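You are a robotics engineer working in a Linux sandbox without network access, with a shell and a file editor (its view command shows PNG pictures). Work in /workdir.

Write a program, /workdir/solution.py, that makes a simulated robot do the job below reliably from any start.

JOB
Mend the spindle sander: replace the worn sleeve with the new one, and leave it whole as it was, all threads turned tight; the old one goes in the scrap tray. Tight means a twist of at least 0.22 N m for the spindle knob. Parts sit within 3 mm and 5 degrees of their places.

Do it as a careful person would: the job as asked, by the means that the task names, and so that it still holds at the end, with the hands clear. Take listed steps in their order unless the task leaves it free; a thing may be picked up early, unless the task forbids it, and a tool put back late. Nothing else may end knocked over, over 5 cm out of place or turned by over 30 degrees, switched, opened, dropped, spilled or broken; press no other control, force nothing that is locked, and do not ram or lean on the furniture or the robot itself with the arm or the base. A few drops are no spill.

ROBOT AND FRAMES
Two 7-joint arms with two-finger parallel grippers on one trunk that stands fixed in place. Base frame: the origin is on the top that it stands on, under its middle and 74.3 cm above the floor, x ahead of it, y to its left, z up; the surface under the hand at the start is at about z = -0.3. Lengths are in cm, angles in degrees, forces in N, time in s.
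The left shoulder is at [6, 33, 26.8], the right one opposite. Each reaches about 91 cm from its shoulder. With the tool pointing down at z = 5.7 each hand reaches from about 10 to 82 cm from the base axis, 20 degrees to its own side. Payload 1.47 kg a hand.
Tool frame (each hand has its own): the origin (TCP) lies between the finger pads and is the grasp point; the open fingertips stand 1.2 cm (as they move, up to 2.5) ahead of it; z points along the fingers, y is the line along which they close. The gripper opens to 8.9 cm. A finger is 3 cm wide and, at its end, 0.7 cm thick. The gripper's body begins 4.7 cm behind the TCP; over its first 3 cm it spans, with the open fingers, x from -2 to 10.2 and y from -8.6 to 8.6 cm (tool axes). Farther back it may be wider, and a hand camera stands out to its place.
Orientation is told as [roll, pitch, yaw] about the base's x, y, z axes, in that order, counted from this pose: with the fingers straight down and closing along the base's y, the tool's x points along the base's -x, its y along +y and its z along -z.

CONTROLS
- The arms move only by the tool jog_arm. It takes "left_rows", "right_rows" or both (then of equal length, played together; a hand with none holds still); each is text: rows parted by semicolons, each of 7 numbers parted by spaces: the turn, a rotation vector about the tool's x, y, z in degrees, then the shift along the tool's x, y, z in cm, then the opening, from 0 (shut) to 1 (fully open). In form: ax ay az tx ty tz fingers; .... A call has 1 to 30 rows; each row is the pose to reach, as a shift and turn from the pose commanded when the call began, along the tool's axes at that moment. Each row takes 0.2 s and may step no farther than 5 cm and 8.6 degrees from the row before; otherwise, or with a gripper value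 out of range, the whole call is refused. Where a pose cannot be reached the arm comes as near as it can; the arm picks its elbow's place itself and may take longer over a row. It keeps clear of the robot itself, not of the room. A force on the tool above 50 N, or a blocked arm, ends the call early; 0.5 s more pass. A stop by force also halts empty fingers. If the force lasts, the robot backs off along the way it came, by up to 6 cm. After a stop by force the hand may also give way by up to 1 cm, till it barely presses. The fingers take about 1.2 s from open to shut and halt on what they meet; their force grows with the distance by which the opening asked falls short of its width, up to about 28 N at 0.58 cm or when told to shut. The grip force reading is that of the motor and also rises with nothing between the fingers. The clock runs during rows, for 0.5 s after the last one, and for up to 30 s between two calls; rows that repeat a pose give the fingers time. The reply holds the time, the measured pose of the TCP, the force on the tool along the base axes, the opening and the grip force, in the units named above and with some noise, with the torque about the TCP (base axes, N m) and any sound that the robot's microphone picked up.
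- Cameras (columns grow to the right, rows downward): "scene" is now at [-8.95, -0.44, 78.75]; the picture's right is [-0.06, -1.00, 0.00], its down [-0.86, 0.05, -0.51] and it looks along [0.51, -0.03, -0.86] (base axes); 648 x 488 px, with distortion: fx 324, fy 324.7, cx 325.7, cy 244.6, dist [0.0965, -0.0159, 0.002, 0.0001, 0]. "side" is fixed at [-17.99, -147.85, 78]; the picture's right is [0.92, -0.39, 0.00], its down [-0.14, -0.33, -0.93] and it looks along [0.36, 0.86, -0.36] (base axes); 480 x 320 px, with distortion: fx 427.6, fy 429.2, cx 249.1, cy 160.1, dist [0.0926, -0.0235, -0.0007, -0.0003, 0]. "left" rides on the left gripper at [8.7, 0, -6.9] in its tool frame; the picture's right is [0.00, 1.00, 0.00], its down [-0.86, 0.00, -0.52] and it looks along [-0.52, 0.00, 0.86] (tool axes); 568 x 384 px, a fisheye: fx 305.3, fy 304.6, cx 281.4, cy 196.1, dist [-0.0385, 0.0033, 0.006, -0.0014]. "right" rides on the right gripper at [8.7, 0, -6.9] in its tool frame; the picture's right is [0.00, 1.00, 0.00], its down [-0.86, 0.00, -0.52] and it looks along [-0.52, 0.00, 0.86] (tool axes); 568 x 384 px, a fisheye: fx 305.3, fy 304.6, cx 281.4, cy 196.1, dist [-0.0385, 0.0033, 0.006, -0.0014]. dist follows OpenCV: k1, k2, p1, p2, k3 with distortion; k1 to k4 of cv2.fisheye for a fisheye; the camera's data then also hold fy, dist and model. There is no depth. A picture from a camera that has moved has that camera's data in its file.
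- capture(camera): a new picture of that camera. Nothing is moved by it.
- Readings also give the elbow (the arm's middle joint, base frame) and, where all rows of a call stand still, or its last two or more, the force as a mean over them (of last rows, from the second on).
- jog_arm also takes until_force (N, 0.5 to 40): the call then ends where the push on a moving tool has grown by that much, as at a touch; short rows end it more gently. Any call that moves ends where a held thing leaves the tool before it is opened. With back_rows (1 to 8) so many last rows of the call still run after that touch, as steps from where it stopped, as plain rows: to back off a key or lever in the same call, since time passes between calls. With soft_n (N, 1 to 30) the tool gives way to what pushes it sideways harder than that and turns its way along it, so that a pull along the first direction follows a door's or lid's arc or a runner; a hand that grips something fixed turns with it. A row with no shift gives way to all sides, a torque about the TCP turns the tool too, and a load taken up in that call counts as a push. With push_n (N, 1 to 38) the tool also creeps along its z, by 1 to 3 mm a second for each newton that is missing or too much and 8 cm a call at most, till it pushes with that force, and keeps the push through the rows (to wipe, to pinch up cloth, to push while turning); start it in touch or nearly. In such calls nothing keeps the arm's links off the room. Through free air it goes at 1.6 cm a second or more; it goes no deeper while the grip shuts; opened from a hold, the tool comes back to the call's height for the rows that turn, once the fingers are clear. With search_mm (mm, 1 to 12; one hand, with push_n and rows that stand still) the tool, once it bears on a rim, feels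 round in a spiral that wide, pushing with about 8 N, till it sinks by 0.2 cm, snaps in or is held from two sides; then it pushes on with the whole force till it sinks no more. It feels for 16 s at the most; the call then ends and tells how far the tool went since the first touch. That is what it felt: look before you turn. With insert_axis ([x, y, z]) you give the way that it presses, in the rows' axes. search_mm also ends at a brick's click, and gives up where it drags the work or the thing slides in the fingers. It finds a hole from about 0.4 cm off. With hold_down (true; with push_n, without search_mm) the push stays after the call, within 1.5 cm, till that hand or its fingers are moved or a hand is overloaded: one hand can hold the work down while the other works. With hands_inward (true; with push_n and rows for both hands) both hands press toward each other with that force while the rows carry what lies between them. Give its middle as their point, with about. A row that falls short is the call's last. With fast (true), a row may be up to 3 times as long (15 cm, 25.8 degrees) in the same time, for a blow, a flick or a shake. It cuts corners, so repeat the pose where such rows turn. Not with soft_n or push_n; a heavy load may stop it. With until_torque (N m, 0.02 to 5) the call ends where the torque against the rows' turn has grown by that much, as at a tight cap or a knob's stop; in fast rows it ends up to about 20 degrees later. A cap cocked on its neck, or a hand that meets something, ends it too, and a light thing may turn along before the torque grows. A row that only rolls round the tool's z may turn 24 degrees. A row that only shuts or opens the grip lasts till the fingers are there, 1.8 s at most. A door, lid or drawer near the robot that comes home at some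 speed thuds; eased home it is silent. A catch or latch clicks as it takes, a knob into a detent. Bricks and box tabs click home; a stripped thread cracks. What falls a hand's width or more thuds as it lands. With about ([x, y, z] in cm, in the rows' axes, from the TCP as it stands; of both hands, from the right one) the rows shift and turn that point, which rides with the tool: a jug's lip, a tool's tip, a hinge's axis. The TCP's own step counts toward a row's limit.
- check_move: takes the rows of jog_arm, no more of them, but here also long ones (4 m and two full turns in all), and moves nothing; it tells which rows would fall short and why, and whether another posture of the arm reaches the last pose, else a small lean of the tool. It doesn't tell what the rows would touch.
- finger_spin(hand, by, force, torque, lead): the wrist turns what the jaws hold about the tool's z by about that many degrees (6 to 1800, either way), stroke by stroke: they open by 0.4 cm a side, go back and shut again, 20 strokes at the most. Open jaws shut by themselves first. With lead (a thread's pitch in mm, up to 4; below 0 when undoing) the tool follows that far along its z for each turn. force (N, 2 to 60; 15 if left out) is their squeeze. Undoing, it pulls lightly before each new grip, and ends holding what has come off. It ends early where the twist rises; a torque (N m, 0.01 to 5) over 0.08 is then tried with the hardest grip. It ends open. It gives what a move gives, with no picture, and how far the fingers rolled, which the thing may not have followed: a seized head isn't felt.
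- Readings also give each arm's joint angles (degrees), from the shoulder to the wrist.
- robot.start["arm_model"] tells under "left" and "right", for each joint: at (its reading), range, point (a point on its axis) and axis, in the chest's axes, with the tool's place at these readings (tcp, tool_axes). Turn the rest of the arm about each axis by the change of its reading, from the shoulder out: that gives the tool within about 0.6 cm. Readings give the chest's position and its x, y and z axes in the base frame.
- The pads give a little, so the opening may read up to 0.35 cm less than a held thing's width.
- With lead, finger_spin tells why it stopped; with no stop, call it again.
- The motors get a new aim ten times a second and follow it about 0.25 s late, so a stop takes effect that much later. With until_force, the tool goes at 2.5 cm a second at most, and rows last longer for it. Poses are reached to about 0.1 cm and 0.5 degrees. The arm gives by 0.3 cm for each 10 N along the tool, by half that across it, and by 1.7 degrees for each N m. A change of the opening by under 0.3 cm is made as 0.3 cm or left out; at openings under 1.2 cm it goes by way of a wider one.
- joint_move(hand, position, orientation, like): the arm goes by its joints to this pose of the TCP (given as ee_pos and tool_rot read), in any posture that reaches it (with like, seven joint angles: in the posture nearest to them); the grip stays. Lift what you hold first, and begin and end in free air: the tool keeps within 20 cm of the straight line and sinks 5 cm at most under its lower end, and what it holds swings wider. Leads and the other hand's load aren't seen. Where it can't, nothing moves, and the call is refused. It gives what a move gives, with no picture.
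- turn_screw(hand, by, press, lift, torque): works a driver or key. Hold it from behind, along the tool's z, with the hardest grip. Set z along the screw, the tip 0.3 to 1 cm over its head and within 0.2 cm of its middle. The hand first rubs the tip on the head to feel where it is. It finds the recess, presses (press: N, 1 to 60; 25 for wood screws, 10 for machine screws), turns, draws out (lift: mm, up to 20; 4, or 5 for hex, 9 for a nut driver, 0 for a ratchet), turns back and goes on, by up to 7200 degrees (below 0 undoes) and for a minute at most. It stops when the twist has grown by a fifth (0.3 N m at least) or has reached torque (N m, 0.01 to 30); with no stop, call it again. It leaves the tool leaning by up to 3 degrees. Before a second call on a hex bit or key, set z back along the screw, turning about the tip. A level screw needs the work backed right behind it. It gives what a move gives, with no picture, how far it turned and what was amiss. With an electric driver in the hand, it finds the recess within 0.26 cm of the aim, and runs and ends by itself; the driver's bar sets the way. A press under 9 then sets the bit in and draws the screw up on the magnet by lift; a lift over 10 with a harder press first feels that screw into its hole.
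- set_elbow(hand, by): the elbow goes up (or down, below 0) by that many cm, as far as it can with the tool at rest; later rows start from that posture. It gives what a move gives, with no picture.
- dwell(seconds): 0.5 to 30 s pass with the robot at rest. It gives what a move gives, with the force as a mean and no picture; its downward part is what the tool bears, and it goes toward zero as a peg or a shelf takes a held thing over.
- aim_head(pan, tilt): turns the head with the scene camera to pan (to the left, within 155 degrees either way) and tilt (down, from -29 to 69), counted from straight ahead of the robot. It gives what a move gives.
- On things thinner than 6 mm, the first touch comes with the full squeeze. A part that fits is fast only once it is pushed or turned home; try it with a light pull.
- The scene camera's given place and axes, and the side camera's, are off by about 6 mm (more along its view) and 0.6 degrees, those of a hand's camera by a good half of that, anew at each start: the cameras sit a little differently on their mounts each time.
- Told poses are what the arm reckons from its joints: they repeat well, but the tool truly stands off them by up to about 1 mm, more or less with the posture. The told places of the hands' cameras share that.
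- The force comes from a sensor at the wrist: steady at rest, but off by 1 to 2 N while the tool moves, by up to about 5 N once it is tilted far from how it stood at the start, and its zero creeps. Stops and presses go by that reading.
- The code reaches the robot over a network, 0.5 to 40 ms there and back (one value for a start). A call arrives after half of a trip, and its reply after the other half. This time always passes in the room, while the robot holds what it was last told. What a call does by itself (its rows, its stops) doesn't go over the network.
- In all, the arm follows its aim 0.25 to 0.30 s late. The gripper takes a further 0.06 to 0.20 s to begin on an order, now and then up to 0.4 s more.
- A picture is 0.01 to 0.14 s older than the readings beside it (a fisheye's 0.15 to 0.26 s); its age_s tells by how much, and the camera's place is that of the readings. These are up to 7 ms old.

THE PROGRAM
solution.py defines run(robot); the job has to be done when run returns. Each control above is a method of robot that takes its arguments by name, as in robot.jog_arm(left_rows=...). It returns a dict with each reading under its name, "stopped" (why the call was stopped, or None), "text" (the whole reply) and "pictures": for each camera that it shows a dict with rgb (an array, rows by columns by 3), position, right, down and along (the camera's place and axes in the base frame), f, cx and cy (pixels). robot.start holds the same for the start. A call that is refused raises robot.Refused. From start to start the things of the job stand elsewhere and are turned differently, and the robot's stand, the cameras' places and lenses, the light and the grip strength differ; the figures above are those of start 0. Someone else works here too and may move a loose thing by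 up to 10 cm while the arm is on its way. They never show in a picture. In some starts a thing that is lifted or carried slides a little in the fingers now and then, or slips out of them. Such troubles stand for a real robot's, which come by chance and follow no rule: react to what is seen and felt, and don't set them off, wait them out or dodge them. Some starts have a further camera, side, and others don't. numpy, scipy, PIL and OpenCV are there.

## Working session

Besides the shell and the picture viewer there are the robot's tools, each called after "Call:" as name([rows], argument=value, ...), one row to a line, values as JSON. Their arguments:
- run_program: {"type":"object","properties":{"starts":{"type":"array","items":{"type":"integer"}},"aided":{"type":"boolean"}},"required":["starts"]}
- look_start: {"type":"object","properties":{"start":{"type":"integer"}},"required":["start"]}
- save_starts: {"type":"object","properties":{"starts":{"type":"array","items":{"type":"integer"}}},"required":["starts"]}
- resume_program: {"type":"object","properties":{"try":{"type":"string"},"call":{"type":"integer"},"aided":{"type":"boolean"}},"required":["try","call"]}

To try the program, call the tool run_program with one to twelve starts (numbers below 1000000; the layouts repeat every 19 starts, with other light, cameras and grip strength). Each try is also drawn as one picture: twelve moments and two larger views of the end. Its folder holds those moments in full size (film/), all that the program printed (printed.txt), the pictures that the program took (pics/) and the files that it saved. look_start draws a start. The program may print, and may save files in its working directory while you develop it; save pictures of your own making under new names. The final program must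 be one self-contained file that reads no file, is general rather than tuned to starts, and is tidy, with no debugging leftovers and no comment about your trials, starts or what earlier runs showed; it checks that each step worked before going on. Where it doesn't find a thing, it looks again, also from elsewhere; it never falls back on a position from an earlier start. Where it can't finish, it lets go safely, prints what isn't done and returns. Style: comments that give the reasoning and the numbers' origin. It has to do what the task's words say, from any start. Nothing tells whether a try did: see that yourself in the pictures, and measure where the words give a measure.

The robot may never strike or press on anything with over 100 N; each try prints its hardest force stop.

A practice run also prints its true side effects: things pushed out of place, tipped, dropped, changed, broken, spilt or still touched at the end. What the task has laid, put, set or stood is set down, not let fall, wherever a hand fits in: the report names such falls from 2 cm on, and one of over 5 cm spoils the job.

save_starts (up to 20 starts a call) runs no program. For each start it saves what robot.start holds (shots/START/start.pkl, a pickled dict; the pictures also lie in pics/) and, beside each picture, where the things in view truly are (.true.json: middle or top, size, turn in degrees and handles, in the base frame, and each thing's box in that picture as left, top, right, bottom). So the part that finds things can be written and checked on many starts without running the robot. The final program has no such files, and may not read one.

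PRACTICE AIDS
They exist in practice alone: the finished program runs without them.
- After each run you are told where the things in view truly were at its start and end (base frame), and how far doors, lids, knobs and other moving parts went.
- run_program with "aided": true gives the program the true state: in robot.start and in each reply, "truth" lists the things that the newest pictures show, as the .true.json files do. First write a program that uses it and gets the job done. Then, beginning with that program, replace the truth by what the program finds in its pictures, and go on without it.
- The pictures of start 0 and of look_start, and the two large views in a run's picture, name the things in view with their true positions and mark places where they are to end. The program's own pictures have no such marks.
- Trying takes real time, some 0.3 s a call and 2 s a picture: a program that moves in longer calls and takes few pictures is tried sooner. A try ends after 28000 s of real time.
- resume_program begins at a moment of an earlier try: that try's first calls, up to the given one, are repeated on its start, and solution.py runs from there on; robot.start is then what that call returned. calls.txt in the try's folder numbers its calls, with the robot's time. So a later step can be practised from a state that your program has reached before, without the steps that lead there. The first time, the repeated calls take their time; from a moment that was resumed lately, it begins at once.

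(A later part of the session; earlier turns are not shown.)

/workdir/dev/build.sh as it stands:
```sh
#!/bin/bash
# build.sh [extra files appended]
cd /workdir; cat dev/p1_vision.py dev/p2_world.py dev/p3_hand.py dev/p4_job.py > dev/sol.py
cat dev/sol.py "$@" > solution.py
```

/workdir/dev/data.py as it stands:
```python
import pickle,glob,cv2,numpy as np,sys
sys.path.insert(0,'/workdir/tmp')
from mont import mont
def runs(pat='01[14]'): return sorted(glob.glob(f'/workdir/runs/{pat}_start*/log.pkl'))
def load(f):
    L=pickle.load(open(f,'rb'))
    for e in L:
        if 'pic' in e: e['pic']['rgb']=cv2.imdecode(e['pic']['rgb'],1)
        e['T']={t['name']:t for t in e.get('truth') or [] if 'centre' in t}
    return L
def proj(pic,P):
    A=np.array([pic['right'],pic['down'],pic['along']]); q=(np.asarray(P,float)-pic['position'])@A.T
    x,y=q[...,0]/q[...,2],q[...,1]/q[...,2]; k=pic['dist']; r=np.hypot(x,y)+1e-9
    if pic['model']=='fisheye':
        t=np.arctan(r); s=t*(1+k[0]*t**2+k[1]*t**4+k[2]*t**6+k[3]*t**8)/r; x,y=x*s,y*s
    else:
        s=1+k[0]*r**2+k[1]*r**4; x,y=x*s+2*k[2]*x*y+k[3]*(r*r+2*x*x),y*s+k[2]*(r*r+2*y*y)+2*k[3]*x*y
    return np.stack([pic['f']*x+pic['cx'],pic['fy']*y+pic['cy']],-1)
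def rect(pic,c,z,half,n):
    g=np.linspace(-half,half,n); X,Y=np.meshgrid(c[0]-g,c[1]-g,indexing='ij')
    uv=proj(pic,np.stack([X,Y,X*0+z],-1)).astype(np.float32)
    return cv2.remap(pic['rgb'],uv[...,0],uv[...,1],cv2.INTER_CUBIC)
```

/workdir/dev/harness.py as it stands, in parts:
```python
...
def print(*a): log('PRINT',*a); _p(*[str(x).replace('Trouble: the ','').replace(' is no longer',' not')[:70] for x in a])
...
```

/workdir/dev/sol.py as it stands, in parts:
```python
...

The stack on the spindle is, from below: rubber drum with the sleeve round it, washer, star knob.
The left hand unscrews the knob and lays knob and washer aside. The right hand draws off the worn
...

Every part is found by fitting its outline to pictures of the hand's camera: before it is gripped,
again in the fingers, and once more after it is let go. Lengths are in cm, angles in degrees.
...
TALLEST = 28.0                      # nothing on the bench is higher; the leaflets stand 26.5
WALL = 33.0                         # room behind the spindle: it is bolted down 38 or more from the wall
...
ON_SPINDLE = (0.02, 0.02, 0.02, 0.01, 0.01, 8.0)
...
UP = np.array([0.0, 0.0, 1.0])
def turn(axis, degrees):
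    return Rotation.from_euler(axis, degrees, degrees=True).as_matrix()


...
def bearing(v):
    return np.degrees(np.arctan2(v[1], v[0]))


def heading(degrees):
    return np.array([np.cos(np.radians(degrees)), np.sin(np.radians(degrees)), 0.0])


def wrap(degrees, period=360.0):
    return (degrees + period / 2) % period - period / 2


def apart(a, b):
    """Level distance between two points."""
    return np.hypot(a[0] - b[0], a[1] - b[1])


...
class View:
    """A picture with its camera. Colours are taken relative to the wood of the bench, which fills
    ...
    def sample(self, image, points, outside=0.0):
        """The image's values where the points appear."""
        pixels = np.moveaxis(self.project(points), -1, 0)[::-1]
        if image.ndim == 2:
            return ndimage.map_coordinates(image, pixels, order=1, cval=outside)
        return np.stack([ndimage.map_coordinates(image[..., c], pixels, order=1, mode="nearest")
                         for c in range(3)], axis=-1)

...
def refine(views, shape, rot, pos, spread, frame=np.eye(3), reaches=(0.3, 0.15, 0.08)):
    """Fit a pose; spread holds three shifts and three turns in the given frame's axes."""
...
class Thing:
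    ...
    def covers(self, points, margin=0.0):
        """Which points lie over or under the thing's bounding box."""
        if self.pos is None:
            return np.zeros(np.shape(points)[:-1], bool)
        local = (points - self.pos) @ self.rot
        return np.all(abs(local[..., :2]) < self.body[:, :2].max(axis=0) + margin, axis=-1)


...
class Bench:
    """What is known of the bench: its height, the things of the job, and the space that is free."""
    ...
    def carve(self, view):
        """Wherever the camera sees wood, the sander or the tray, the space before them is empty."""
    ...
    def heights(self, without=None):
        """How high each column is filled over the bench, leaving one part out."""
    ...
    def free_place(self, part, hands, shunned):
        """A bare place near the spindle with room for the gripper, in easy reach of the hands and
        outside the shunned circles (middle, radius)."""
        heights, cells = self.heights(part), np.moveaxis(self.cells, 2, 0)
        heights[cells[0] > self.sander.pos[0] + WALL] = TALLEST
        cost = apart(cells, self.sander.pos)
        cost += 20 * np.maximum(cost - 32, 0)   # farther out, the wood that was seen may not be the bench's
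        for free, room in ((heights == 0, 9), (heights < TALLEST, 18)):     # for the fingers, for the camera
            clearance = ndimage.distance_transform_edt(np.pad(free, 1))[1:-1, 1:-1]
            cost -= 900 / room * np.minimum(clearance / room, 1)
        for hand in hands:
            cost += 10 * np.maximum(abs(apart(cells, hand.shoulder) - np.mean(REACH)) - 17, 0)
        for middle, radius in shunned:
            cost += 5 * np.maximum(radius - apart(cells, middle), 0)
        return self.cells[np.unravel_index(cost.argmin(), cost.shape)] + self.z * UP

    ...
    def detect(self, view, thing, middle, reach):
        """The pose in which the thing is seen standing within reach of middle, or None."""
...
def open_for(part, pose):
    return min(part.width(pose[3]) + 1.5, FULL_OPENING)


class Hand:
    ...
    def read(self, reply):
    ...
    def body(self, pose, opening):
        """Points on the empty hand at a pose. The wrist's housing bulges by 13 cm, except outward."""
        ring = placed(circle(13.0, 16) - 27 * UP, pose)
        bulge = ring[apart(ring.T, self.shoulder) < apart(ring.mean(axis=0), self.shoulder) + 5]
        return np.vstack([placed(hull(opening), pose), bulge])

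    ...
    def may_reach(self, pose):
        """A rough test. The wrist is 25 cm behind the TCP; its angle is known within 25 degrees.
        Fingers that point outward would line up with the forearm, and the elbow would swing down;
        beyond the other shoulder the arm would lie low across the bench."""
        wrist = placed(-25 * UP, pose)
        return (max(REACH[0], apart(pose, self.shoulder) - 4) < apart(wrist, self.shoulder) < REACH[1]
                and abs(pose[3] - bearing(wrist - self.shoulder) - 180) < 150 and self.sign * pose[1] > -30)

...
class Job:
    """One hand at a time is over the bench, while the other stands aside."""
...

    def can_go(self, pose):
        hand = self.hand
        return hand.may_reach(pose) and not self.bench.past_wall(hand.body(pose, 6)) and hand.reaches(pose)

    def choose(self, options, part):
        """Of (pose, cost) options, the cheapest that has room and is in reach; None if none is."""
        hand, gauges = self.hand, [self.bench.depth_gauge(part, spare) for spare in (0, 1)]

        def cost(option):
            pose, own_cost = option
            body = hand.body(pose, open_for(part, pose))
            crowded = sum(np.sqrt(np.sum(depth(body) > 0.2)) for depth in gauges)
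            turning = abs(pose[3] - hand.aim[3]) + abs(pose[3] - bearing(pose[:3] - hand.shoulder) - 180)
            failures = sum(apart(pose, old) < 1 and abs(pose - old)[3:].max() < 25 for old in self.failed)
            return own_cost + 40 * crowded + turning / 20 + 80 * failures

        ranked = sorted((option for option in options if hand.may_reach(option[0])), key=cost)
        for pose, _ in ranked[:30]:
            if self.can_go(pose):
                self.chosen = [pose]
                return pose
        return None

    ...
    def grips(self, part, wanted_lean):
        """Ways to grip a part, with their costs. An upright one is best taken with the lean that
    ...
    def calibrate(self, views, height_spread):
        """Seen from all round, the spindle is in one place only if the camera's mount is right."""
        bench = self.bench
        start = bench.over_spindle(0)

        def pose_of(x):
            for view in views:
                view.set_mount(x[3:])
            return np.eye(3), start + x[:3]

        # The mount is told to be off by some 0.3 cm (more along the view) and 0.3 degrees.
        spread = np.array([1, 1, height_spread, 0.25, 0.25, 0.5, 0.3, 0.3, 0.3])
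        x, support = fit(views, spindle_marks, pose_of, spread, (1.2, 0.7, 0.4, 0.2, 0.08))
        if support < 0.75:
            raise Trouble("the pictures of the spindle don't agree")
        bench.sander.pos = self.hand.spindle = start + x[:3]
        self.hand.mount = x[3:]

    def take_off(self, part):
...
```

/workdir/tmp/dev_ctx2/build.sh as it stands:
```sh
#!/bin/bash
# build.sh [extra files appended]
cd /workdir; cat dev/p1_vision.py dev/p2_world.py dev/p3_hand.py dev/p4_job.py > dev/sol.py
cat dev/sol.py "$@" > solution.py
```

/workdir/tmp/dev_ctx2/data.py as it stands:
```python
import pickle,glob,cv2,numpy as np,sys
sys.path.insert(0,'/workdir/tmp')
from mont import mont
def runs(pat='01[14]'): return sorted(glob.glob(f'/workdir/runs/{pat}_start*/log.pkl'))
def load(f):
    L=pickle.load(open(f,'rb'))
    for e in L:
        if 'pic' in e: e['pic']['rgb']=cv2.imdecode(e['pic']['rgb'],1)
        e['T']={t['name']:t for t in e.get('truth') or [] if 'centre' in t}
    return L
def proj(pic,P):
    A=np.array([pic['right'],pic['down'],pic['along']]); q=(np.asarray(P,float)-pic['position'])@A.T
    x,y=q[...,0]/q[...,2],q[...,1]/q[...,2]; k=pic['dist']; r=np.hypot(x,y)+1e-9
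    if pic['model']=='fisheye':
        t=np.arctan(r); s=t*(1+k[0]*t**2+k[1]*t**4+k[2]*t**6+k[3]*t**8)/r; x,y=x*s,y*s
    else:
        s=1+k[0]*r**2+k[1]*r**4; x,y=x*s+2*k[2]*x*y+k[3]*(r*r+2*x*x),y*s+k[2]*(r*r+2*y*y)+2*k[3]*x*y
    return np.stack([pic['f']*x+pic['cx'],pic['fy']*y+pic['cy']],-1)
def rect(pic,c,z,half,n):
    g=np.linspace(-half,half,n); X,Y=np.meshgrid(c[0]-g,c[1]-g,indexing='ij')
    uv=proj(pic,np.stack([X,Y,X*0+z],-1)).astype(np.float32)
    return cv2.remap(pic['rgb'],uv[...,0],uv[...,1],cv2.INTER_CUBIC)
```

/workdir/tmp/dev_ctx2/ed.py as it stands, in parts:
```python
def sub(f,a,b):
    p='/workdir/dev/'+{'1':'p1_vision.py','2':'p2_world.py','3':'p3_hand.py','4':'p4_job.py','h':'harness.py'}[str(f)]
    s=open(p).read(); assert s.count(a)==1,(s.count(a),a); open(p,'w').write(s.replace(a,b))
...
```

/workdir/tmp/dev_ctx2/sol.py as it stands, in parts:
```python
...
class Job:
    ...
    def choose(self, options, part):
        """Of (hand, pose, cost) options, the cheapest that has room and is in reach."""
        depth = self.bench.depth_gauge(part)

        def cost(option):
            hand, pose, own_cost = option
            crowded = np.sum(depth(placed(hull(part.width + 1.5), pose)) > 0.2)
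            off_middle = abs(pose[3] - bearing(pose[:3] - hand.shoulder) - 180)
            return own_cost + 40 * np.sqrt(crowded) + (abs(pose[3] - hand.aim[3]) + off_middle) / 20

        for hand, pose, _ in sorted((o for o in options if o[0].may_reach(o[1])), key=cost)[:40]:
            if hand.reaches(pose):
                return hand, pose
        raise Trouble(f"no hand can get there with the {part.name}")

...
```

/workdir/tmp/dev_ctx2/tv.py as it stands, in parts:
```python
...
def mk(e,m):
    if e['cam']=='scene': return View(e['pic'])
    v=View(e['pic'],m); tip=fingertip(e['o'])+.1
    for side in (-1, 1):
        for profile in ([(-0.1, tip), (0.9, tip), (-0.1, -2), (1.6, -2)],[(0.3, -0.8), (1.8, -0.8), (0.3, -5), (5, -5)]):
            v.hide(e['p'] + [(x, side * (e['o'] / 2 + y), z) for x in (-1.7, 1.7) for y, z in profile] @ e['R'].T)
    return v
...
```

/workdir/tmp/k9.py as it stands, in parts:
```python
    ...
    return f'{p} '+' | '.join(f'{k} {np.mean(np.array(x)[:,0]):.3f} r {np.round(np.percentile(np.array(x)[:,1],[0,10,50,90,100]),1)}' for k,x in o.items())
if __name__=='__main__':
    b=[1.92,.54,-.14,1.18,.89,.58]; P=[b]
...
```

View /workdir/runs/039_start103/film.png

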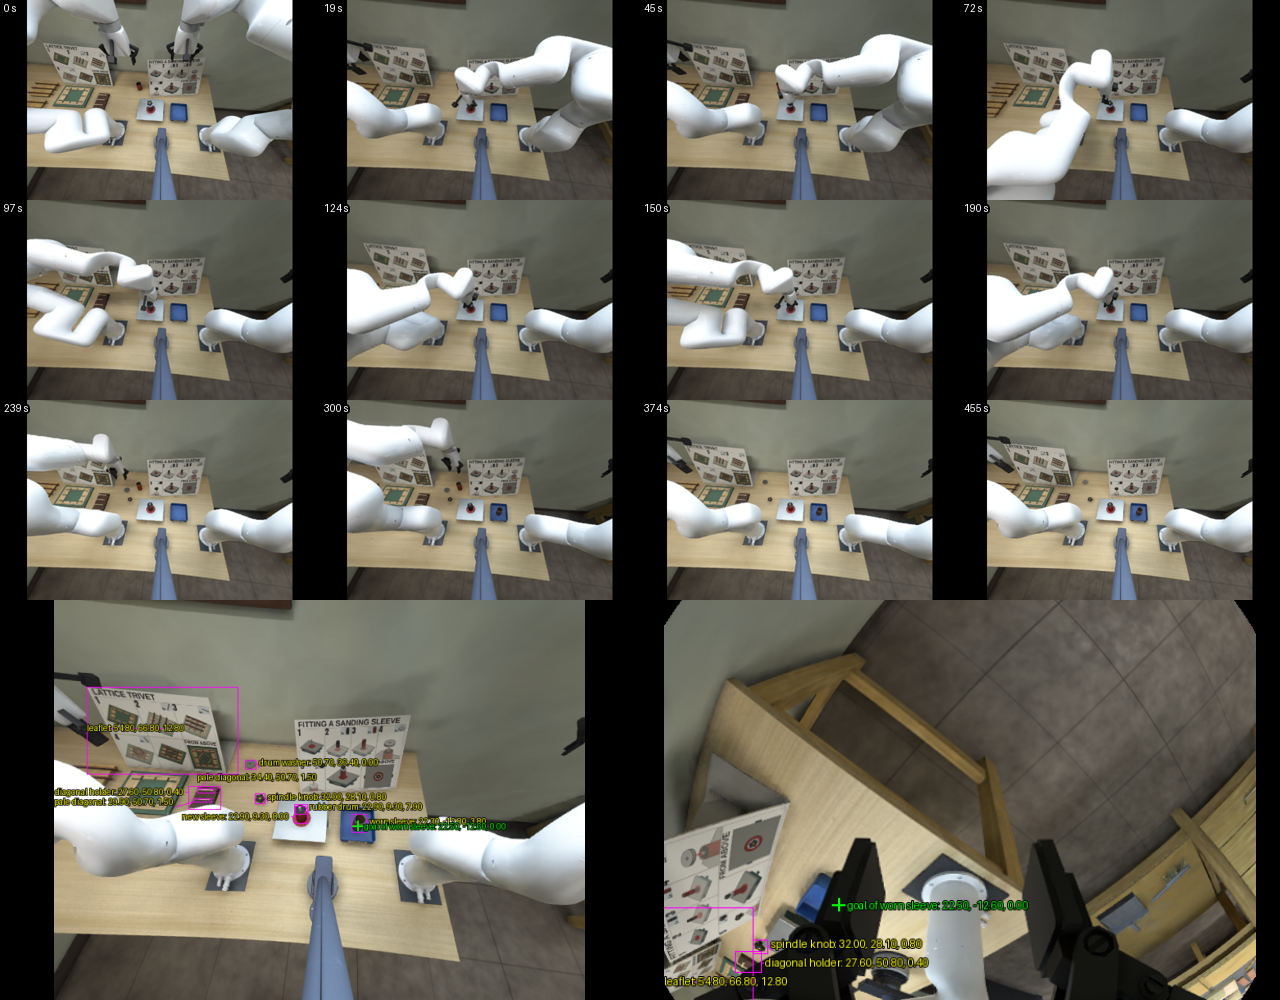

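```bash
cd /workdir; grep -n "WALL\|past_wall" dev/sol.py | cut -c1-160
```

```text
36:WALL = 33.0                         # room behind the spindle: it is bolted down 38 or more from the wall
467:    def past_wall(self, points):
469:        return 0.0 if self.sander.pos is None else max(0.0, points[:, 0].max() - self.sander.pos[0] - WALL)
529:        heights[cells[0] > self.sander.pos[0] + WALL] = TALLEST
558:        return [p for p in places if self.at(free, p) and p[0] > 0 and not self.past_wall(p[None])
852:        way[1:-1, 0] -= [bench.past_wall(hand.body(p, hand.opening)) for p in way[1:-1]]
881:        return hand.may_reach(pose) and not self.bench.past_wall(hand.body(pose, 6)) and hand.reaches(pose)
```

```bash
cd /workdir; ls shots | tr '\n' ' '; ls shots/8 shots/8/pics; cat tmp/l1.py | head -30; python - <<'E'
import json
print(json.dumps(json.load(open('/workdir/shots/8/pics/000_scene.true.json')))[:1500])
E
```

```text
0 1 10 1000 10009 107 11 11010 12 12011 13 13012 14 14013 15 15014 16 16015 17 17016 18 18017 19018 2 2001 20019 3 3002 4 4003 5 50 5004 57 59 6 60 6005 61 62 63 64 65 66 67 68 7 70 7006 71 72 74 8 8007 88 9 900001 900002 9008 shots/8:
pics
start.pkl

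shots/8/pics:
000_left.json
000_left.png
000_left.true.json
000_right.json
000_right.png
000_right.true.json
000_scene.json
000_scene.png
000_scene.true.json
000_side.json
000_side.png
000_side.true.json
# offline: is a part on the spindle?
import sys,re; sys.path.insert(0,'dev')
from tv import *
from multiprocessing import Pool
N={'knob':'spindle knob','washer':'drum washer','new sleeve':'new sleeve','worn sleeve':'worn sleeve'}
def one(f):
    L=pickle.load(open(f,'rb')); b=Bench(); out=[]; T={}
    for i,e in enumerate(L):
        seen={t['name']:t for t in e['truth'] or [] if 'centre' in t}; T.update(seen)
        b.sander.rot,b.sander.pos=e['sander']
        if i<13 or not seen or e['cam']=='scene' or e['load'] or apart(e['p'],b.sander.pos)>1 or not 19<e['p'][2]-b.z<24: continue
        e['pic']['rgb']=cv2.imdecode(e['pic']['rgb'],1); v=mk(e,e['mount'])
        on={p.name:N[p.name] in seen and apart(seen[N[p.name]]['centre'],b.sander.pos)<.6 for p in b.parts}
        for part in b.parts:
            if part is not b.knob and on['knob']: continue
            headings = range(0, 72, 6) if part is b.knob else [0]
            lifts = np.arange(0, 0.9, 0.1) if part is b.knob else np.zeros(1)
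            poses = [(turn("z", h), b.over_spindle(part.seat + part.half)) for h in headings]
            sc, rot, pos = best_pose([v], part.shape, poses, lifts[:, None] * UP, 0.12)
            s1 = refine([v], part.shape, rot, pos, ON_SPINDLE, reaches=(0.15, 0.1))[0]
            s2,r2,p2 = refine([v], part.shape, rot, pos, (.06,.06,.02,.01,.01,8), reaches=(0.2, 0.1))
            sc2=best_pose([v], part.shape, [(r2,p2)], np.zeros((1,3)), 0.12)[0]
            out.append((part.name,on[part.name],round(s1,2),round(s2,2),round(sc2,2),f[14:-8].replace('_start','s'),i,''.join(k[:2] for k in on if on[k])))
    return out
R=sum(Pool(2).map(one,runs('02[289]')+runs('03?')),[])
for n in N:
  for k in (2,3):
    a=sorted([r for r in R if r[:2]==(n,True)],key=lambda r:r[k]); c=sorted([r for r in R if r[:2]==(n,False)],key=lambda r:-r[k])
    F=lambda L:' | '.join(f'{r[k]} c{r[4]} {r[5]}#{r[6]} {r[7]}' for r in L[:3])
    print(n,k,len(a),F(a),'\n     absent',len(c),F(c))
{"time_s": 0.0, "things": [{"name": "new sleeve", "centre": [44.4, 21.7, 2.8], "size": [4.2, 4.2, 7.6], "yaw": -131.0, "tilt": 0, "foot_top_z": [-1.0, 6.6], "box": [302, 190, 314, 211]}, {"name": "drum washer", "centre": [22.9, 9.4, 11.7], "size": [4.8, 4.8, 0.9], "yaw": -91.0, "tilt": 0, "foot_top_z": [11.2, 12.1], "box": [318, 239, 333, 251]}, {"name": "spindle knob", "centre": [22.9, 9.2, 13.4], "size": [3.7, 3.8, 2.5], "yaw": -91.0, "tilt": 0, "foot_top_z": [12.1, 14.6], "box": [320, 235, 332, 248]}, {"name": "worn sleeve", "centre": [22.9, 9.4, 7.4], "size": [4.2, 4.2, 7.6], "yaw": -91.0, "tilt": 0, "foot_top_z": [3.6, 11.2], "box": [320, 249, 332, 260]}, {"name": "scrap tray", "top": [22.5, -12.6, -0.6], "size": [12.4, 13.4], "yaw": -91.0}, {"name": "leaflet", "centre": [48.3, -8.3, 12.3], "size": [42.0, 19.3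, 26.5], "yaw": -83.0, "tilt": 0, "foot_top_z": [-1.0, 25.6], "box": [329, 140, 476, 239]}, {"name": "pale diagonal", "centre": [34.4, 50.7, 0.9], "size": [6.4, 0.6, 1.8], "yaw": -91.0, "tilt": 0, "foot_top_z": [0.0, 1.8], "box": [223, 206, 239, 213]}, {"name": "pale diagonal", "centre": [29.9, 50.7, 0.9], "size": [6.4, 0.6, 1.8], "yaw": -91.0, "tilt": 0, "foot_top_z": [0.0, 1.8], "box": [217, 216, 234, 222]}, {"name": "pale diagonal", "centre": [25.4, 50.8, 0.9], "size": [6.4, 0.6, 1.8], "yaw": -91.0, "tilt": 0, "foot_top_z": [0.0, 1.8], "box": [212, 226, 230, 232]}, {"name": "diagonal holder", "centre": [27.6, 50.8, -0.2], "size": [8.4, 18.0, 1.6], "yaw": -91.0, "
```

```bash
cd /workdir && cat > tmp/w1.py <<'E'
import sys,json,pickle; sys.path.insert(0,'dev')
from sol import *
ims=[]
for s in list(range(19))+[50]:
    st=pickle.load(open(f'shots/{s}/start.pkl','rb')); T={t['name']:t for t in json.load(open(f'shots/{s}/pics/000_scene.true.json'))['things'] if 'centre' in t}
    if 'drum washer' not in T: print(s,'none'); continue
    w=T['drum washer']; o=np.array(w['centre'])-12.65*UP; R=turn('z',w['yaw']+90)
    v=View(st['pictures']['scene']); k=2.5
    X,Y=np.meshgrid(np.arange(70,0,-1/k),np.arange(70,-55,-1/k),indexing='ij')
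    P=np.dstack([X,Y,0*X])@R.T+o
    im=v.sample(st['pictures']['scene']['rgb'],P).astype(np.uint8).copy()
    for d in (30,40,50,60): im[int((70-d)*k),::6]=(255,0,0)
    n=T.get('new sleeve'); rel=(np.array(n['centre'])-o)@R if n else [0,0]
    cv2.putText(im,f'{s} x={o[0]:.0f} yaw={w["yaw"]+90:.0f} new={rel[0]:.0f},{rel[1]:.0f}',(2,12),0,.45,(0,0,255),1); ims.append(im)
while len(ims)%4: ims.append(0*ims[0])
cv2.imwrite('tmp/w1.png',np.vstack([np.hstack(ims[i:i+4]) for i in range(0,len(ims),4)])[...,::-1])
E
python tmp/w1.py
```

```text
(no output)
```

View /workdir/tmp/w1.png

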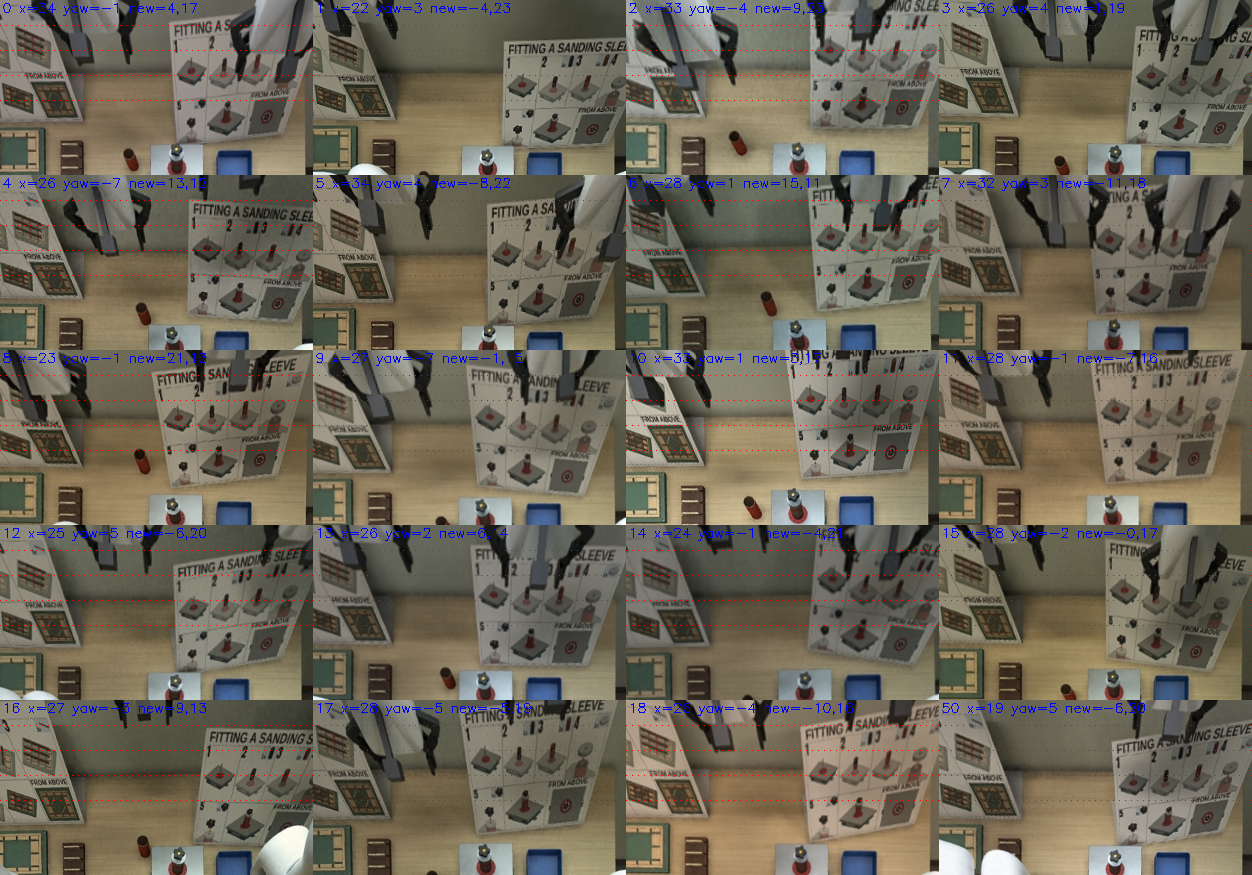

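```bash
cd /workdir && cat dev/tv.py; cat > tmp/w2.py <<'E'
import sys,json,glob,re; sys.path.insert(0,'dev')
from tv import *
E=[]
for f in runs('027')+runs('03[459]'):
    s=int(re.search(r'start(\d+)',f)[1]); L=pickle.load(open(f,'rb'))
    T={t['name']:t for t in json.load(open(f'shots/{s%19}/pics/000_scene.true.json'))['things']}
    y=T['drum washer']['yaw']+90
    e=[wrap(bearing(x['sander'][0][:,0])-y,180) for x in L if x['sander'][1] is not None]
    E.append((s,*[round(v,1) for v in (e[0],max(e[1:],key=abs),e[-1])]))
E=np.array(E); print(np.abs(E[:,1:]).max(0),E[:,1:].std(0)); print(E[np.abs(E[:,1:]).max(1)>1.5])
E
python tmp/w2.py
```

```text
import sys; sys.path.insert(0,'/workdir/dev'); sys.path.insert(0,'/workdir/tmp')
from data import *
import sol,time
from sol import *
CAL=pickle.load(open('/workdir/tmp/cal.pkl','rb'))
def mk(e,m):
    if e['cam']=='scene': return View(e['pic'])
    v=View(e['pic'],m); tip=fingertip(e['o'])+.1
    for side in (-1, 1):
        for profile in ([(-0.1, tip), (0.9, tip), (-0.1, -2), (1.6, -2)],[(0.3, -0.8), (1.8, -0.8), (0.3, -5), (5, -5)]):
            v.hide(e['p'] + [(x, side * (e['o'] / 2 + y), z) for x in (-1.7, 1.7) for y, z in profile] @ e['R'].T)
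    return v
def truepose(e,n):
    t=e['T'][n]; p=np.array(t['centre'],float)
    if n=='spindle knob' and t['tilt']<5: p-=0.14*heading(t['yaw'])
    return turn('z',t['yaw']),p
def draw(v,shape,rot,pos,half=3.2,n=260):
    P,A,M=outline(v,shape,rot,pos); uv=v.project(P@rot.T+pos); c=v.project(pos); h=half*305/np.linalg.norm(pos-v.eye); s=n/(2*h)
    im=cv2.warpAffine(v.picture['rgb'],np.array([[s,0,n/2-s*c[0]],[0,s,n/2-s*c[1]]]),(n,n),flags=cv2.INTER_CUBIC)
    im=(255*(im/255.)**0.6).astype(np.uint8)[...,::-1].copy()
    for q in (uv-c)*s+n/2:
        if 0<q[0]<n-1 and 0<q[1]<n-1: im[int(round(q[1])),int(round(q[0]))]=(0,255,0); im[int(round(q[1])),int(round(q[0]))-1]=(0,255,0)
    return im
def hmap(h): return cv2.resize(cv2.applyColorMap((np.clip(h/28,0,1)*255).astype(np.uint8)[::-1,::-1],cv2.COLORMAP_TURBO),None,fx=3,fy=3,interpolation=cv2.INTER_NEAREST)
[1.1 4.  3.1] [0.43095608 1.56876801 1.05427112]
[[ 3.20e+01  1.00e-01 -3.10e+00 -3.00e-01]
 [ 2.50e+01 -2.00e-01  2.00e+00  0.00e+00]
 [ 2.90e+01  7.00e-01 -2.00e+00 -1.00e-01]
 [ 3.60e+01  3.00e-01  2.40e+00  2.40e+00]
 [ 4.20e+01  2.00e-01 -3.30e+00  1.00e-01]
 [ 4.90e+01  4.00e-01  2.30e+00  2.30e+00]
 [ 5.10e+01 -2.00e-01 -3.10e+00 -3.10e+00]
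 [ 5.30e+01  2.00e-01  2.10e+00  1.00e-01]
 [ 5.80e+01 -5.00e-01 -2.20e+00 -2.20e+00]
 [ 7.30e+01  7.00e-01  2.70e+00  2.70e+00]
 [ 1.01e+02  3.00e-01 -2.70e+00  1.00e-01]
 [ 1.04e+02  1.00e-01  1.60e+00  0.00e+00]
 [ 1.09e+02  6.00e-01  1.70e+00  6.00e-01]
 [ 1.26e+02  0.00e+00 -4.00e+00 -2.60e+00]]
```

```bash
cd /workdir && cat > tmp/w3.py <<'E'
import sys,json,glob,re; sys.path.insert(0,'dev')
from tv import *
from multiprocessing import Pool
def one(f):
    s=int(re.search(r'start(\d+)',f)[1]); L=pickle.load(open(f,'rb')); txt=open(f.replace('log.pkl','log.txt')).read()
    T={t['name']:t for t in json.load(open(f'shots/{s%19}/pics/000_scene.true.json'))['things']}
    y=T['drum washer']['yaw']+90; out=[]
    for i in re.findall(r'pic#(\d+) (?:left|right)\n  sight sander True',txt):
        e=L[int(i)]; e['pic']['rgb']=cv2.imdecode(e['pic']['rgb'],1); row=[s]
        for step in (10,5,4):
            b=Bench(); b.sander.rot,b.sander.pos=e['sander']; b.sander.headings=range(0,180,step); t=time.process_time()
            p=b.detect(mk(e,e['mount']),b.sander,b.sander.pos,18)
            row+=[wrap(bearing(p[0][:,0])-y,180),time.process_time()-t]
        out.append(row)
    return out
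E=np.array(sum(Pool(2).map(one,runs('027')+runs('03[459]')),[])); np.set_printoptions(precision=2,suppress=True)
print(len(E),abs(E).max(0),E.std(0),E.mean(0))
E
python tmp/w3.py
```

```text
88 [126.     3.98   0.34   3.26   0.63   3.95   0.78] [34.11  1.2   0.06  1.09  0.1   1.17  0.12] [57.98 -0.01  0.18 -0.02  0.33 -0.02  0.4 ]
```

```bash
cd /workdir && cat > tmp/w3.py <<'E'
import sys,json,glob,re; sys.path.insert(0,'dev')
from tv import *
from multiprocessing import Pool
def one(f):
    s=int(re.search(r'start(\d+)',f)[1]); L=pickle.load(open(f,'rb')); txt=open(f.replace('log.pkl','log.txt')).read()
    T={t['name']:t for t in json.load(open(f'shots/{s%19}/pics/000_scene.true.json'))['things']}
    y=T['drum washer']['yaw']+90; out=[]
    for i in map(int,re.findall(r'pic#(\d+) (?:left|right)\n  sight sander True',txt)):
        V=L[i+1:i+6]; nxt=[e for e in L[i+6:] if e['cam']==V[0]['cam']][0]
        for e in V: e['pic']['rgb']=cv2.imdecode(e['pic']['rgb'],1)
        views=[mk(e,nxt['mount']) for e in V]; rot=V[0]['sander'][0]; pos=nxt['sander'][1]; row=[s,wrap(bearing(rot[:,0])-y,180)]
        for reaches in ((.3,.15,.08),(.7,.3,.15)):
            sup,r,p=refine(views,sander_shape,rot,pos,ON_SPINDLE,reaches=reaches); row+=[wrap(bearing(r[:,0])-y,180),sup]
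        out.append(row)
    return out
E=np.array(sum(Pool(2).map(one,runs('027')+runs('03[459]')),[])); np.set_printoptions(precision=2,suppress=True)
print(len(E),abs(E).max(0),E.std(0),E.mean(0))
E
python tmp/w3.py
```

```text
88 [126.     3.98   0.75   0.99   0.75   0.99] [34.11  1.2   0.33  0.01  0.33  0.01] [57.98 -0.01 -0.06  0.96 -0.06  0.96]
```

```bash
cd /workdir/dev && cat ed.py && python - <<'E'
from ed import *
sub(1,'WALL = 33.0                         # room behind the spindle: it is bolted down 38 or more from the wall',
      'WALL = 37.5                         # room behind the spindle, which is bolted down 40 or more from the wall')
sub(2,'''    def past_wall(self, points):
        """By how much the points come too near the wall."""
        return 0.0 if self.sander.pos is None else max(0.0, points[:, 0].max() - self.sander.pos[0] - WALL)
''','''    def to_wall(self, points):
        """The room that is left between points and the wall. The sander stands square to it."""
        return WALL - (points - self.sander.pos) @ heading(wrap(bearing(self.sander.rot[:, 0]), 90))

    def past_wall(self, points, spare=0.0):
        """By how much the points come too near the wall."""
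        return 0.0 if self.sander.pos is None else max(0.0, spare - self.to_wall(points).min())
''')
sub(2,'''        heights[cells[0] > self.sander.pos[0] + WALL] = TALLEST
        cost = apart(cells, self.sander.pos)
        cost += 20 * np.maximum(cost - 32, 0)   # farther out, the wood that was seen may not be the bench's
''','''        cost = apart(cells, self.sander.pos)
        cost += 20 * np.maximum(cost - 32, 0)   # farther out, the wood that was seen may not be the bench's
        cost += 10 * np.maximum(20 - self.to_wall(self.cells), 0)   # 10 for the hand, 10 that it may be moved
''')
sub(2,'not self.past_wall(p[None])','not self.past_wall(p)')
sub(4,'''        bench.sander.pos = self.hand.spindle = start + x[:3]
''','''        bench.sander.pos = self.hand.spindle = start + x[:3]
        _, bench.sander.rot, _ = refine(views, sander_shape, bench.sander.rot, bench.sander.pos, ON_SPINDLE)
''')
sub(4,'''            crowded = sum(np.sqrt(np.sum(depth(body) > 0.2)) for depth in gauges)
''','''            crowded = sum(np.sqrt(np.sum(depth(body) > 0.2)) for depth in gauges)
            crowded += self.bench.past_wall(body, spare=4) / 4
''')
sub(4,'''    def can_go(self, pose):
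        hand = self.hand
        return hand.may_reach(pose) and not self.bench.past_wall(hand.body(pose, 6)) and hand.reaches(pose)
''','''    def may_go(self, pose):
        return self.hand.may_reach(pose) and not self.bench.past_wall(self.hand.body(pose, 6))
''')
sub(4,'if hand.may_reach(option[0])), key=cost)','if self.may_go(option[0])), key=cost)')
sub(4,'''            if self.can_go(pose):
                self.chosen''','''            if hand.reaches(pose):
                self.chosen''')
sub(4,'''            if self.can_go(pose):
                self.travel''','''            if self.may_go(pose) and self.hand.reaches(pose):
                self.travel''')
E
cd .. && dev/build.sh dev/harness.py && grep -n "can_go" dev/*.py | head -3; awk 'length>112' dev/sol.py
cat > tmp/m1.py <<'E'
# offline: move loose parts by up to 10 cm; is there a grip, and is it clear of the true obstacles?
import sys,json,glob,re; sys.path.insert(0,'dev')
from tv import *
from multiprocessing import Pool
class Rb: pass
Hand.reaches=lambda s,p:True
def world(s):
    out={}
    for f in glob.glob(f'shots/{s}/pics/*.true.json'):
        for t in json.load(open(f))['things']:
            if 'centre' in t: out[t['name'],tuple(t['centre'])]=t
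    return list(out.values())
def inside(t,P,z0,m=0):
    q=(P-np.array(t['centre']))@turn('z',t['yaw']); h=np.array(t['size'])/2; zz=P[:,2]-z0
    box=(abs(q[:,0])<h[0]+m)&(abs(q[:,1])<h[1]+m)
    top=(q[:,1]+h[1])/h[1]*h[2]+.3 if t['name']=='leaflet' else t['top']
    return np.where(box,np.minimum(top-zz,h[0]+m-abs(q[:,0])),-9) if m==0 else box
def one(f):
    s=int(re.search(r'start(\d+)',f)[1]); L=pickle.load(open(f,'rb')); r=Rb()
    lay=50 if s%19==12 and L[-1]['sander'][1][0]<21 else s%19
    r.start=pickle.load(open(f'shots/{lay}/start.pkl','rb')); j=Job(r); b=j.bench; W=world(lay)
    w=[t for t in W if t['name']=='drum washer'][0]; z0=w['centre'][2]-12.65
    for t in W: t['top']=t['foot_top_z'][1]-z0
    new=[t for t in W if t['name']=='new sleeve']
    W=[t for t in W if t['name'] not in('new sleeve','worn sleeve','drum washer','spindle knob','rubber drum')]+[dict(name='plate',centre=w['centre'],yaw=w['yaw']+90,size=[17.6,19.6,1],top=4.6)]
    for i,e in enumerate(L[:16]):
        b.sander.rot,b.sander.pos=e['sander']; b.tray.rot,b.tray.pos=e['tray']
        if i==0 or (e['cam']!='scene' and not e['load'] and b.sander.covers(e['p'],-4)):
            e['pic']['rgb']=cv2.imdecode(e['pic']['rgb'],1); b.carve(mk(e,e['mount']))
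    b.sander.rot=turn('z',w['yaw']+90)
    m=re.search(r'sight new sleeve True .*?pos=(\[.*?\])',open(f.replace('log.pkl','log.txt')).read()); b.new.pos=np.array(eval(m[1]))
    for p in (b.knob,b.washer):
        p.seated=False; p.pos=b.free_place(p,{j.left},[(j.right.shoulder,36)])+p.half*UP
    rng=np.random.default_rng(s); out=[]; places=[np.round((p.pos-b.sander.pos)@b.sander.rot)[:2].tolist() for p in (b.knob,b.washer)]
    for p in (b.new,b.washer,b.knob):
        home=p.pos
        for a in np.arange(0,360,45)+rng.uniform(0,45):
            p.pos=home+rng.uniform(6,10)*heading(a)
            if any(inside(t,p.pos[None],b.z,3.3)[0] for t in W) or any(q is not p and q.pos is not None and apart(q.pos,p.pos)<5.5 for q in b.parts) or apart(p.pos,j.left.shoulder)<10: continue
            for h in (j.left,j.right):
                j.hand=h; pose=j.choose(j.grips(p,0),p)
                if pose is not None: break
            d=(0,'') if pose is None else max((round(inside(t,h.body(pose,open_for(p,pose)),b.z).max(),1),t['name']) for t in W)
            out.append((s,p.name,np.round((p.pos-b.sander.pos)@b.sander.rot)[:2].tolist(),round(apart(p.pos,j.left.shoulder)),h.side,None if pose is None else np.round(pose[3:]).tolist(),float(d[0]),d[1]))
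        p.pos=None
    return s,places,out
if __name__=='__main__':
    F={}
    for f in runs('027')+runs('03[459]'): F[int(re.search(r'start(\d+)',f)[1])%19 if 'start69' not in f else 50]=f
    R=Pool(2).map(one,list(F.values())); O=sum([r[2] for r in R],[])
    print([(r[0],r[1]) for r in R]); print(len(O),'none',sum(o[5] is None for o in O),'hit',sum(o[6]>0 for o in O),'lean',sum(bool(o[5] and o[5][1]) for o in O))
    for o in O:
        if o[5] is None or o[6]>0: print(o)
E
time python tmp/m1.py
```

```text
def sub(f,a,b):
    p='/workdir/dev/'+{'1':'p1_vision.py','2':'p2_world.py','3':'p3_hand.py','4':'p4_job.py','h':'harness.py'}[str(f)]
    s=open(p).read(); assert s.count(a)==1,(s.count(a),a); open(p,'w').write(s.replace(a,b))
def span(f,a,z,b):
    p='/workdir/dev/'+{'1':'p1_vision.py','2':'p2_world.py','3':'p3_hand.py','4':'p4_job.py','h':'harness.py'}[str(f)]
    s=open(p).read(); assert s.count(a)==1,(s.count(a),a); i=s.index(a); j=s.index(z,i+1) if z else len(s); open(p,'w').write(s[:i]+b+s[j:])
[(38, [[15.0, 19.0], [-2.0, 27.0]]), (115, [[10.0, 18.0], [17.0, 10.0]]), (118, [[3.0, 19.0], [13.0, 24.0]]), (100, [[3.0, 18.0], [14.0, 18.0]]), (106, [[4.0, 18.0], [15.0, 21.0]]), (51, [[17.0, 20.0], [8.0, 27.0]]), (109, [[8.0, 18.0], [17.0, 12.0]]), (53, [[11.0, 20.0], [4.0, 29.0]]), (21, [[-1.0, 19.0], [17.0, 13.0]]), (22, [[17.0, 13.0], [12.0, 24.0]]), (101, [[4.0, 18.0], [14.0, 23.0]]), (102, [[1.0, 18.0], [11.0, 23.0]]), (103, [[9.0, 19.0], [9.0, 29.0]]), (104, [[9.0, 19.0], [3.0, 28.0]]), (105, [[13.0, 18.0], [14.0, 29.0]]), (126, [[8.0, 18.0], [10.0, 29.0]]), (111, [[-2.0, 18.0], [7.0, 26.0]]), (36, [[7.0, 18.0], [2.0, 29.0]]), (75, [[2.0, 19.0], [14.0, 16.0]]), (69, [[14.0, 18.0], [16.0, 8.0]])]
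347 none 0 hit 2 lean 62
(118, 'knob', [8.0, 14.0], 35, 'left', [18.0, 0.0], 0.8, 'plate')
(104, 'knob', [5.0, 14.0], 31, 'left', [198.0, 0.0], 0.9, 'plate')
real	0m11.791s
user	0m20.075s
sys	0m1.170s
```

```bash
cd /workdir && cat > dev/x4.py <<'E'
# test: lay the washer and the knob close to the wall
_fp=Bench.free_place; _done=set()
def _free(s,part,*a):
    if part.name in ('washer','knob') and part.name not in _done:
        _done.add(part.name); return s.sander.pos+turn('z',wrap(bearing(s.sander.rot[:,0]),90))@([30,28,0] if part.name=='washer' else [29,16,0])
    return _fp(s,part,*a)
Bench.free_place=_free
E
dev/build.sh dev/harness.py dev/x4.py
```

```text
(no output)
```

Call:
run_program(starts=[103,4,2], aided=true)

```text
start 103: the program ran to its end; ended at 559 s after 331 calls; force stops 0; side effects: none; picture: runs/040_start103/film.png
truly, at the start (base frame, cm): new sleeve middle [44.4, 21.7, 3.4], turned -131.0 degrees; drum washer middle [22.9, 9.4, 12.2], turned -91.0 degrees; spindle knob middle [22.9, 9.2, 13.9], turned -91.0 degrees; worn sleeve middle [22.9, 9.4, 8.0], turned -91.0 degrees; scrap tray top [22.5, -12.6, 0.0], turned -91.0 degrees; leaflet middle [48.3, -8.3, 12.8], turned -83.0 degrees; scrap tray middle [22.5, -12.6, 1.6], turned -91.0 degrees
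truly, at the end (base frame, cm): new sleeve middle [22.9, 9.3, 8.0], turned -132.0 degrees; drum washer middle [22.8, 9.4, 12.2], turned 147.0 degrees; spindle knob middle [22.9, 9.2, 13.9], turned -80.0 degrees; worn sleeve middle [22.4, -12.5, 3.8], turned -121.0 degrees; scrap tray top [22.5, -12.6, 0.0], turned -91.0 degrees; scrap tray middle [22.5, -12.6, 1.6], turned -91.0 degrees; leaflet middle [48.3, -8.3, 12.8], turned -83.0 degrees
washer not where it was seen
The sander has its new sleeve and the knob is tight; the worn sleeve i

start 4: the program ran to its end; ended at 565 s after 329 calls; force stops 0; side effects: none; picture: runs/040_start4/film.png
truly, at the start (base frame, cm): new sleeve middle [40.3, 11.1, 3.4], turned 23.0 degrees; drum washer middle [25.8, 0.9, 12.2], turned -97.0 degrees; spindle knob middle [25.8, 0.8, 13.9], turned -97.0 degrees; worn sleeve middle [25.8, 0.9, 8.0], turned -97.0 degrees; scrap tray top [23.1, -20.9, 0.0], turned -97.0 degrees; leaflet middle [45.8, -28.0, 12.8], turned -100.0 degrees; pale diagonal middle [41.5, 40.8, 1.5], turned -97.0 degrees; scrap tray middle [23.1, -20.9, 1.6], turned -97.0 degrees; pale diagonal middle [37.0, 41.4, 1.5], turned -97.0 degrees
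truly, at the end (base frame, cm): new sleeve middle [25.8, 0.9, 8.0], turned -2.0 degrees; drum washer middle [25.9, 0.9, 12.2], turned 104.0 degrees; spindle knob middle [25.9, 1.0, 13.9], turned 26.0 degrees; worn sleeve middle [22.9, -21.0, 3.8], turned -97.0 degrees; scrap tray top [23.1, -20.9, 0.0], turned -97.0 degrees; scrap tray middle [23.1, -20.9, 1.6], turned -97.0 degrees; leaflet middle [45.8, -28.0, 12.8], turned -100.0 degrees
new sleeve not in the fingers
The sander has its new sleeve and the knob is tight; the worn sleeve i

start 2: the program ran to its end; ended at 616 s after 336 calls; force stops 0; side effects: none; picture: runs/040_start2/film.png
truly, at the start (base frame, cm): new sleeve middle [43.6, 23.3, 3.8], turned -58.0 degrees; drum washer middle [32.8, 1.1, 12.6], turned -94.0 degrees; spindle knob middle [32.8, 1.0, 14.3], turned -94.0 degrees; worn sleeve middle [32.8, 1.1, 8.4], turned -94.0 degrees; scrap tray top [31.1, -20.8, 0.4], turned -94.0 degrees; leaflet middle [58.2, -25.9, 13.2], turned -93.0 degrees; scrap tray middle [31.1, -20.8, 2.0], turned -94.0 degrees; pale diagonal middle [37.8, 42.4, 1.9], turned -94.0 degrees; pale diagonal middle [33.3, 42.7, 1.9], turned -94.0 degrees; pale diagonal middle [42.3, 42.0, 1.9], turned -94.0 degrees; diagonal holder middle [40.0, 42.2, 0.8], turned -94.0 degrees; pale diagonal middle [46.7, 41.7, 1.9], turned -94.0 degrees
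truly, at the end (base frame, cm): new sleeve middle [32.9, 1.1, 8.4], turned -78.0 degrees; drum washer middle [32.9, 1.2, 12.6], turned 163.0 degrees; spindle knob middle [32.7, 1.2, 14.3], turned 139.0 degrees; worn sleeve middle [31.1, -20.9, 4.2], turned -64.0 degrees; scrap tray top [31.1, -20.8, 0.4], turned -94.0 degrees; scrap tray middle [31.1, -20.8, 2.0], turned -94.0 degrees; leaflet middle [58.2, -25.9, 13.2], turned -93.0 degrees
knob not where it was seen
The sander has its new sleeve and the knob is tight; the worn sleeve i
```

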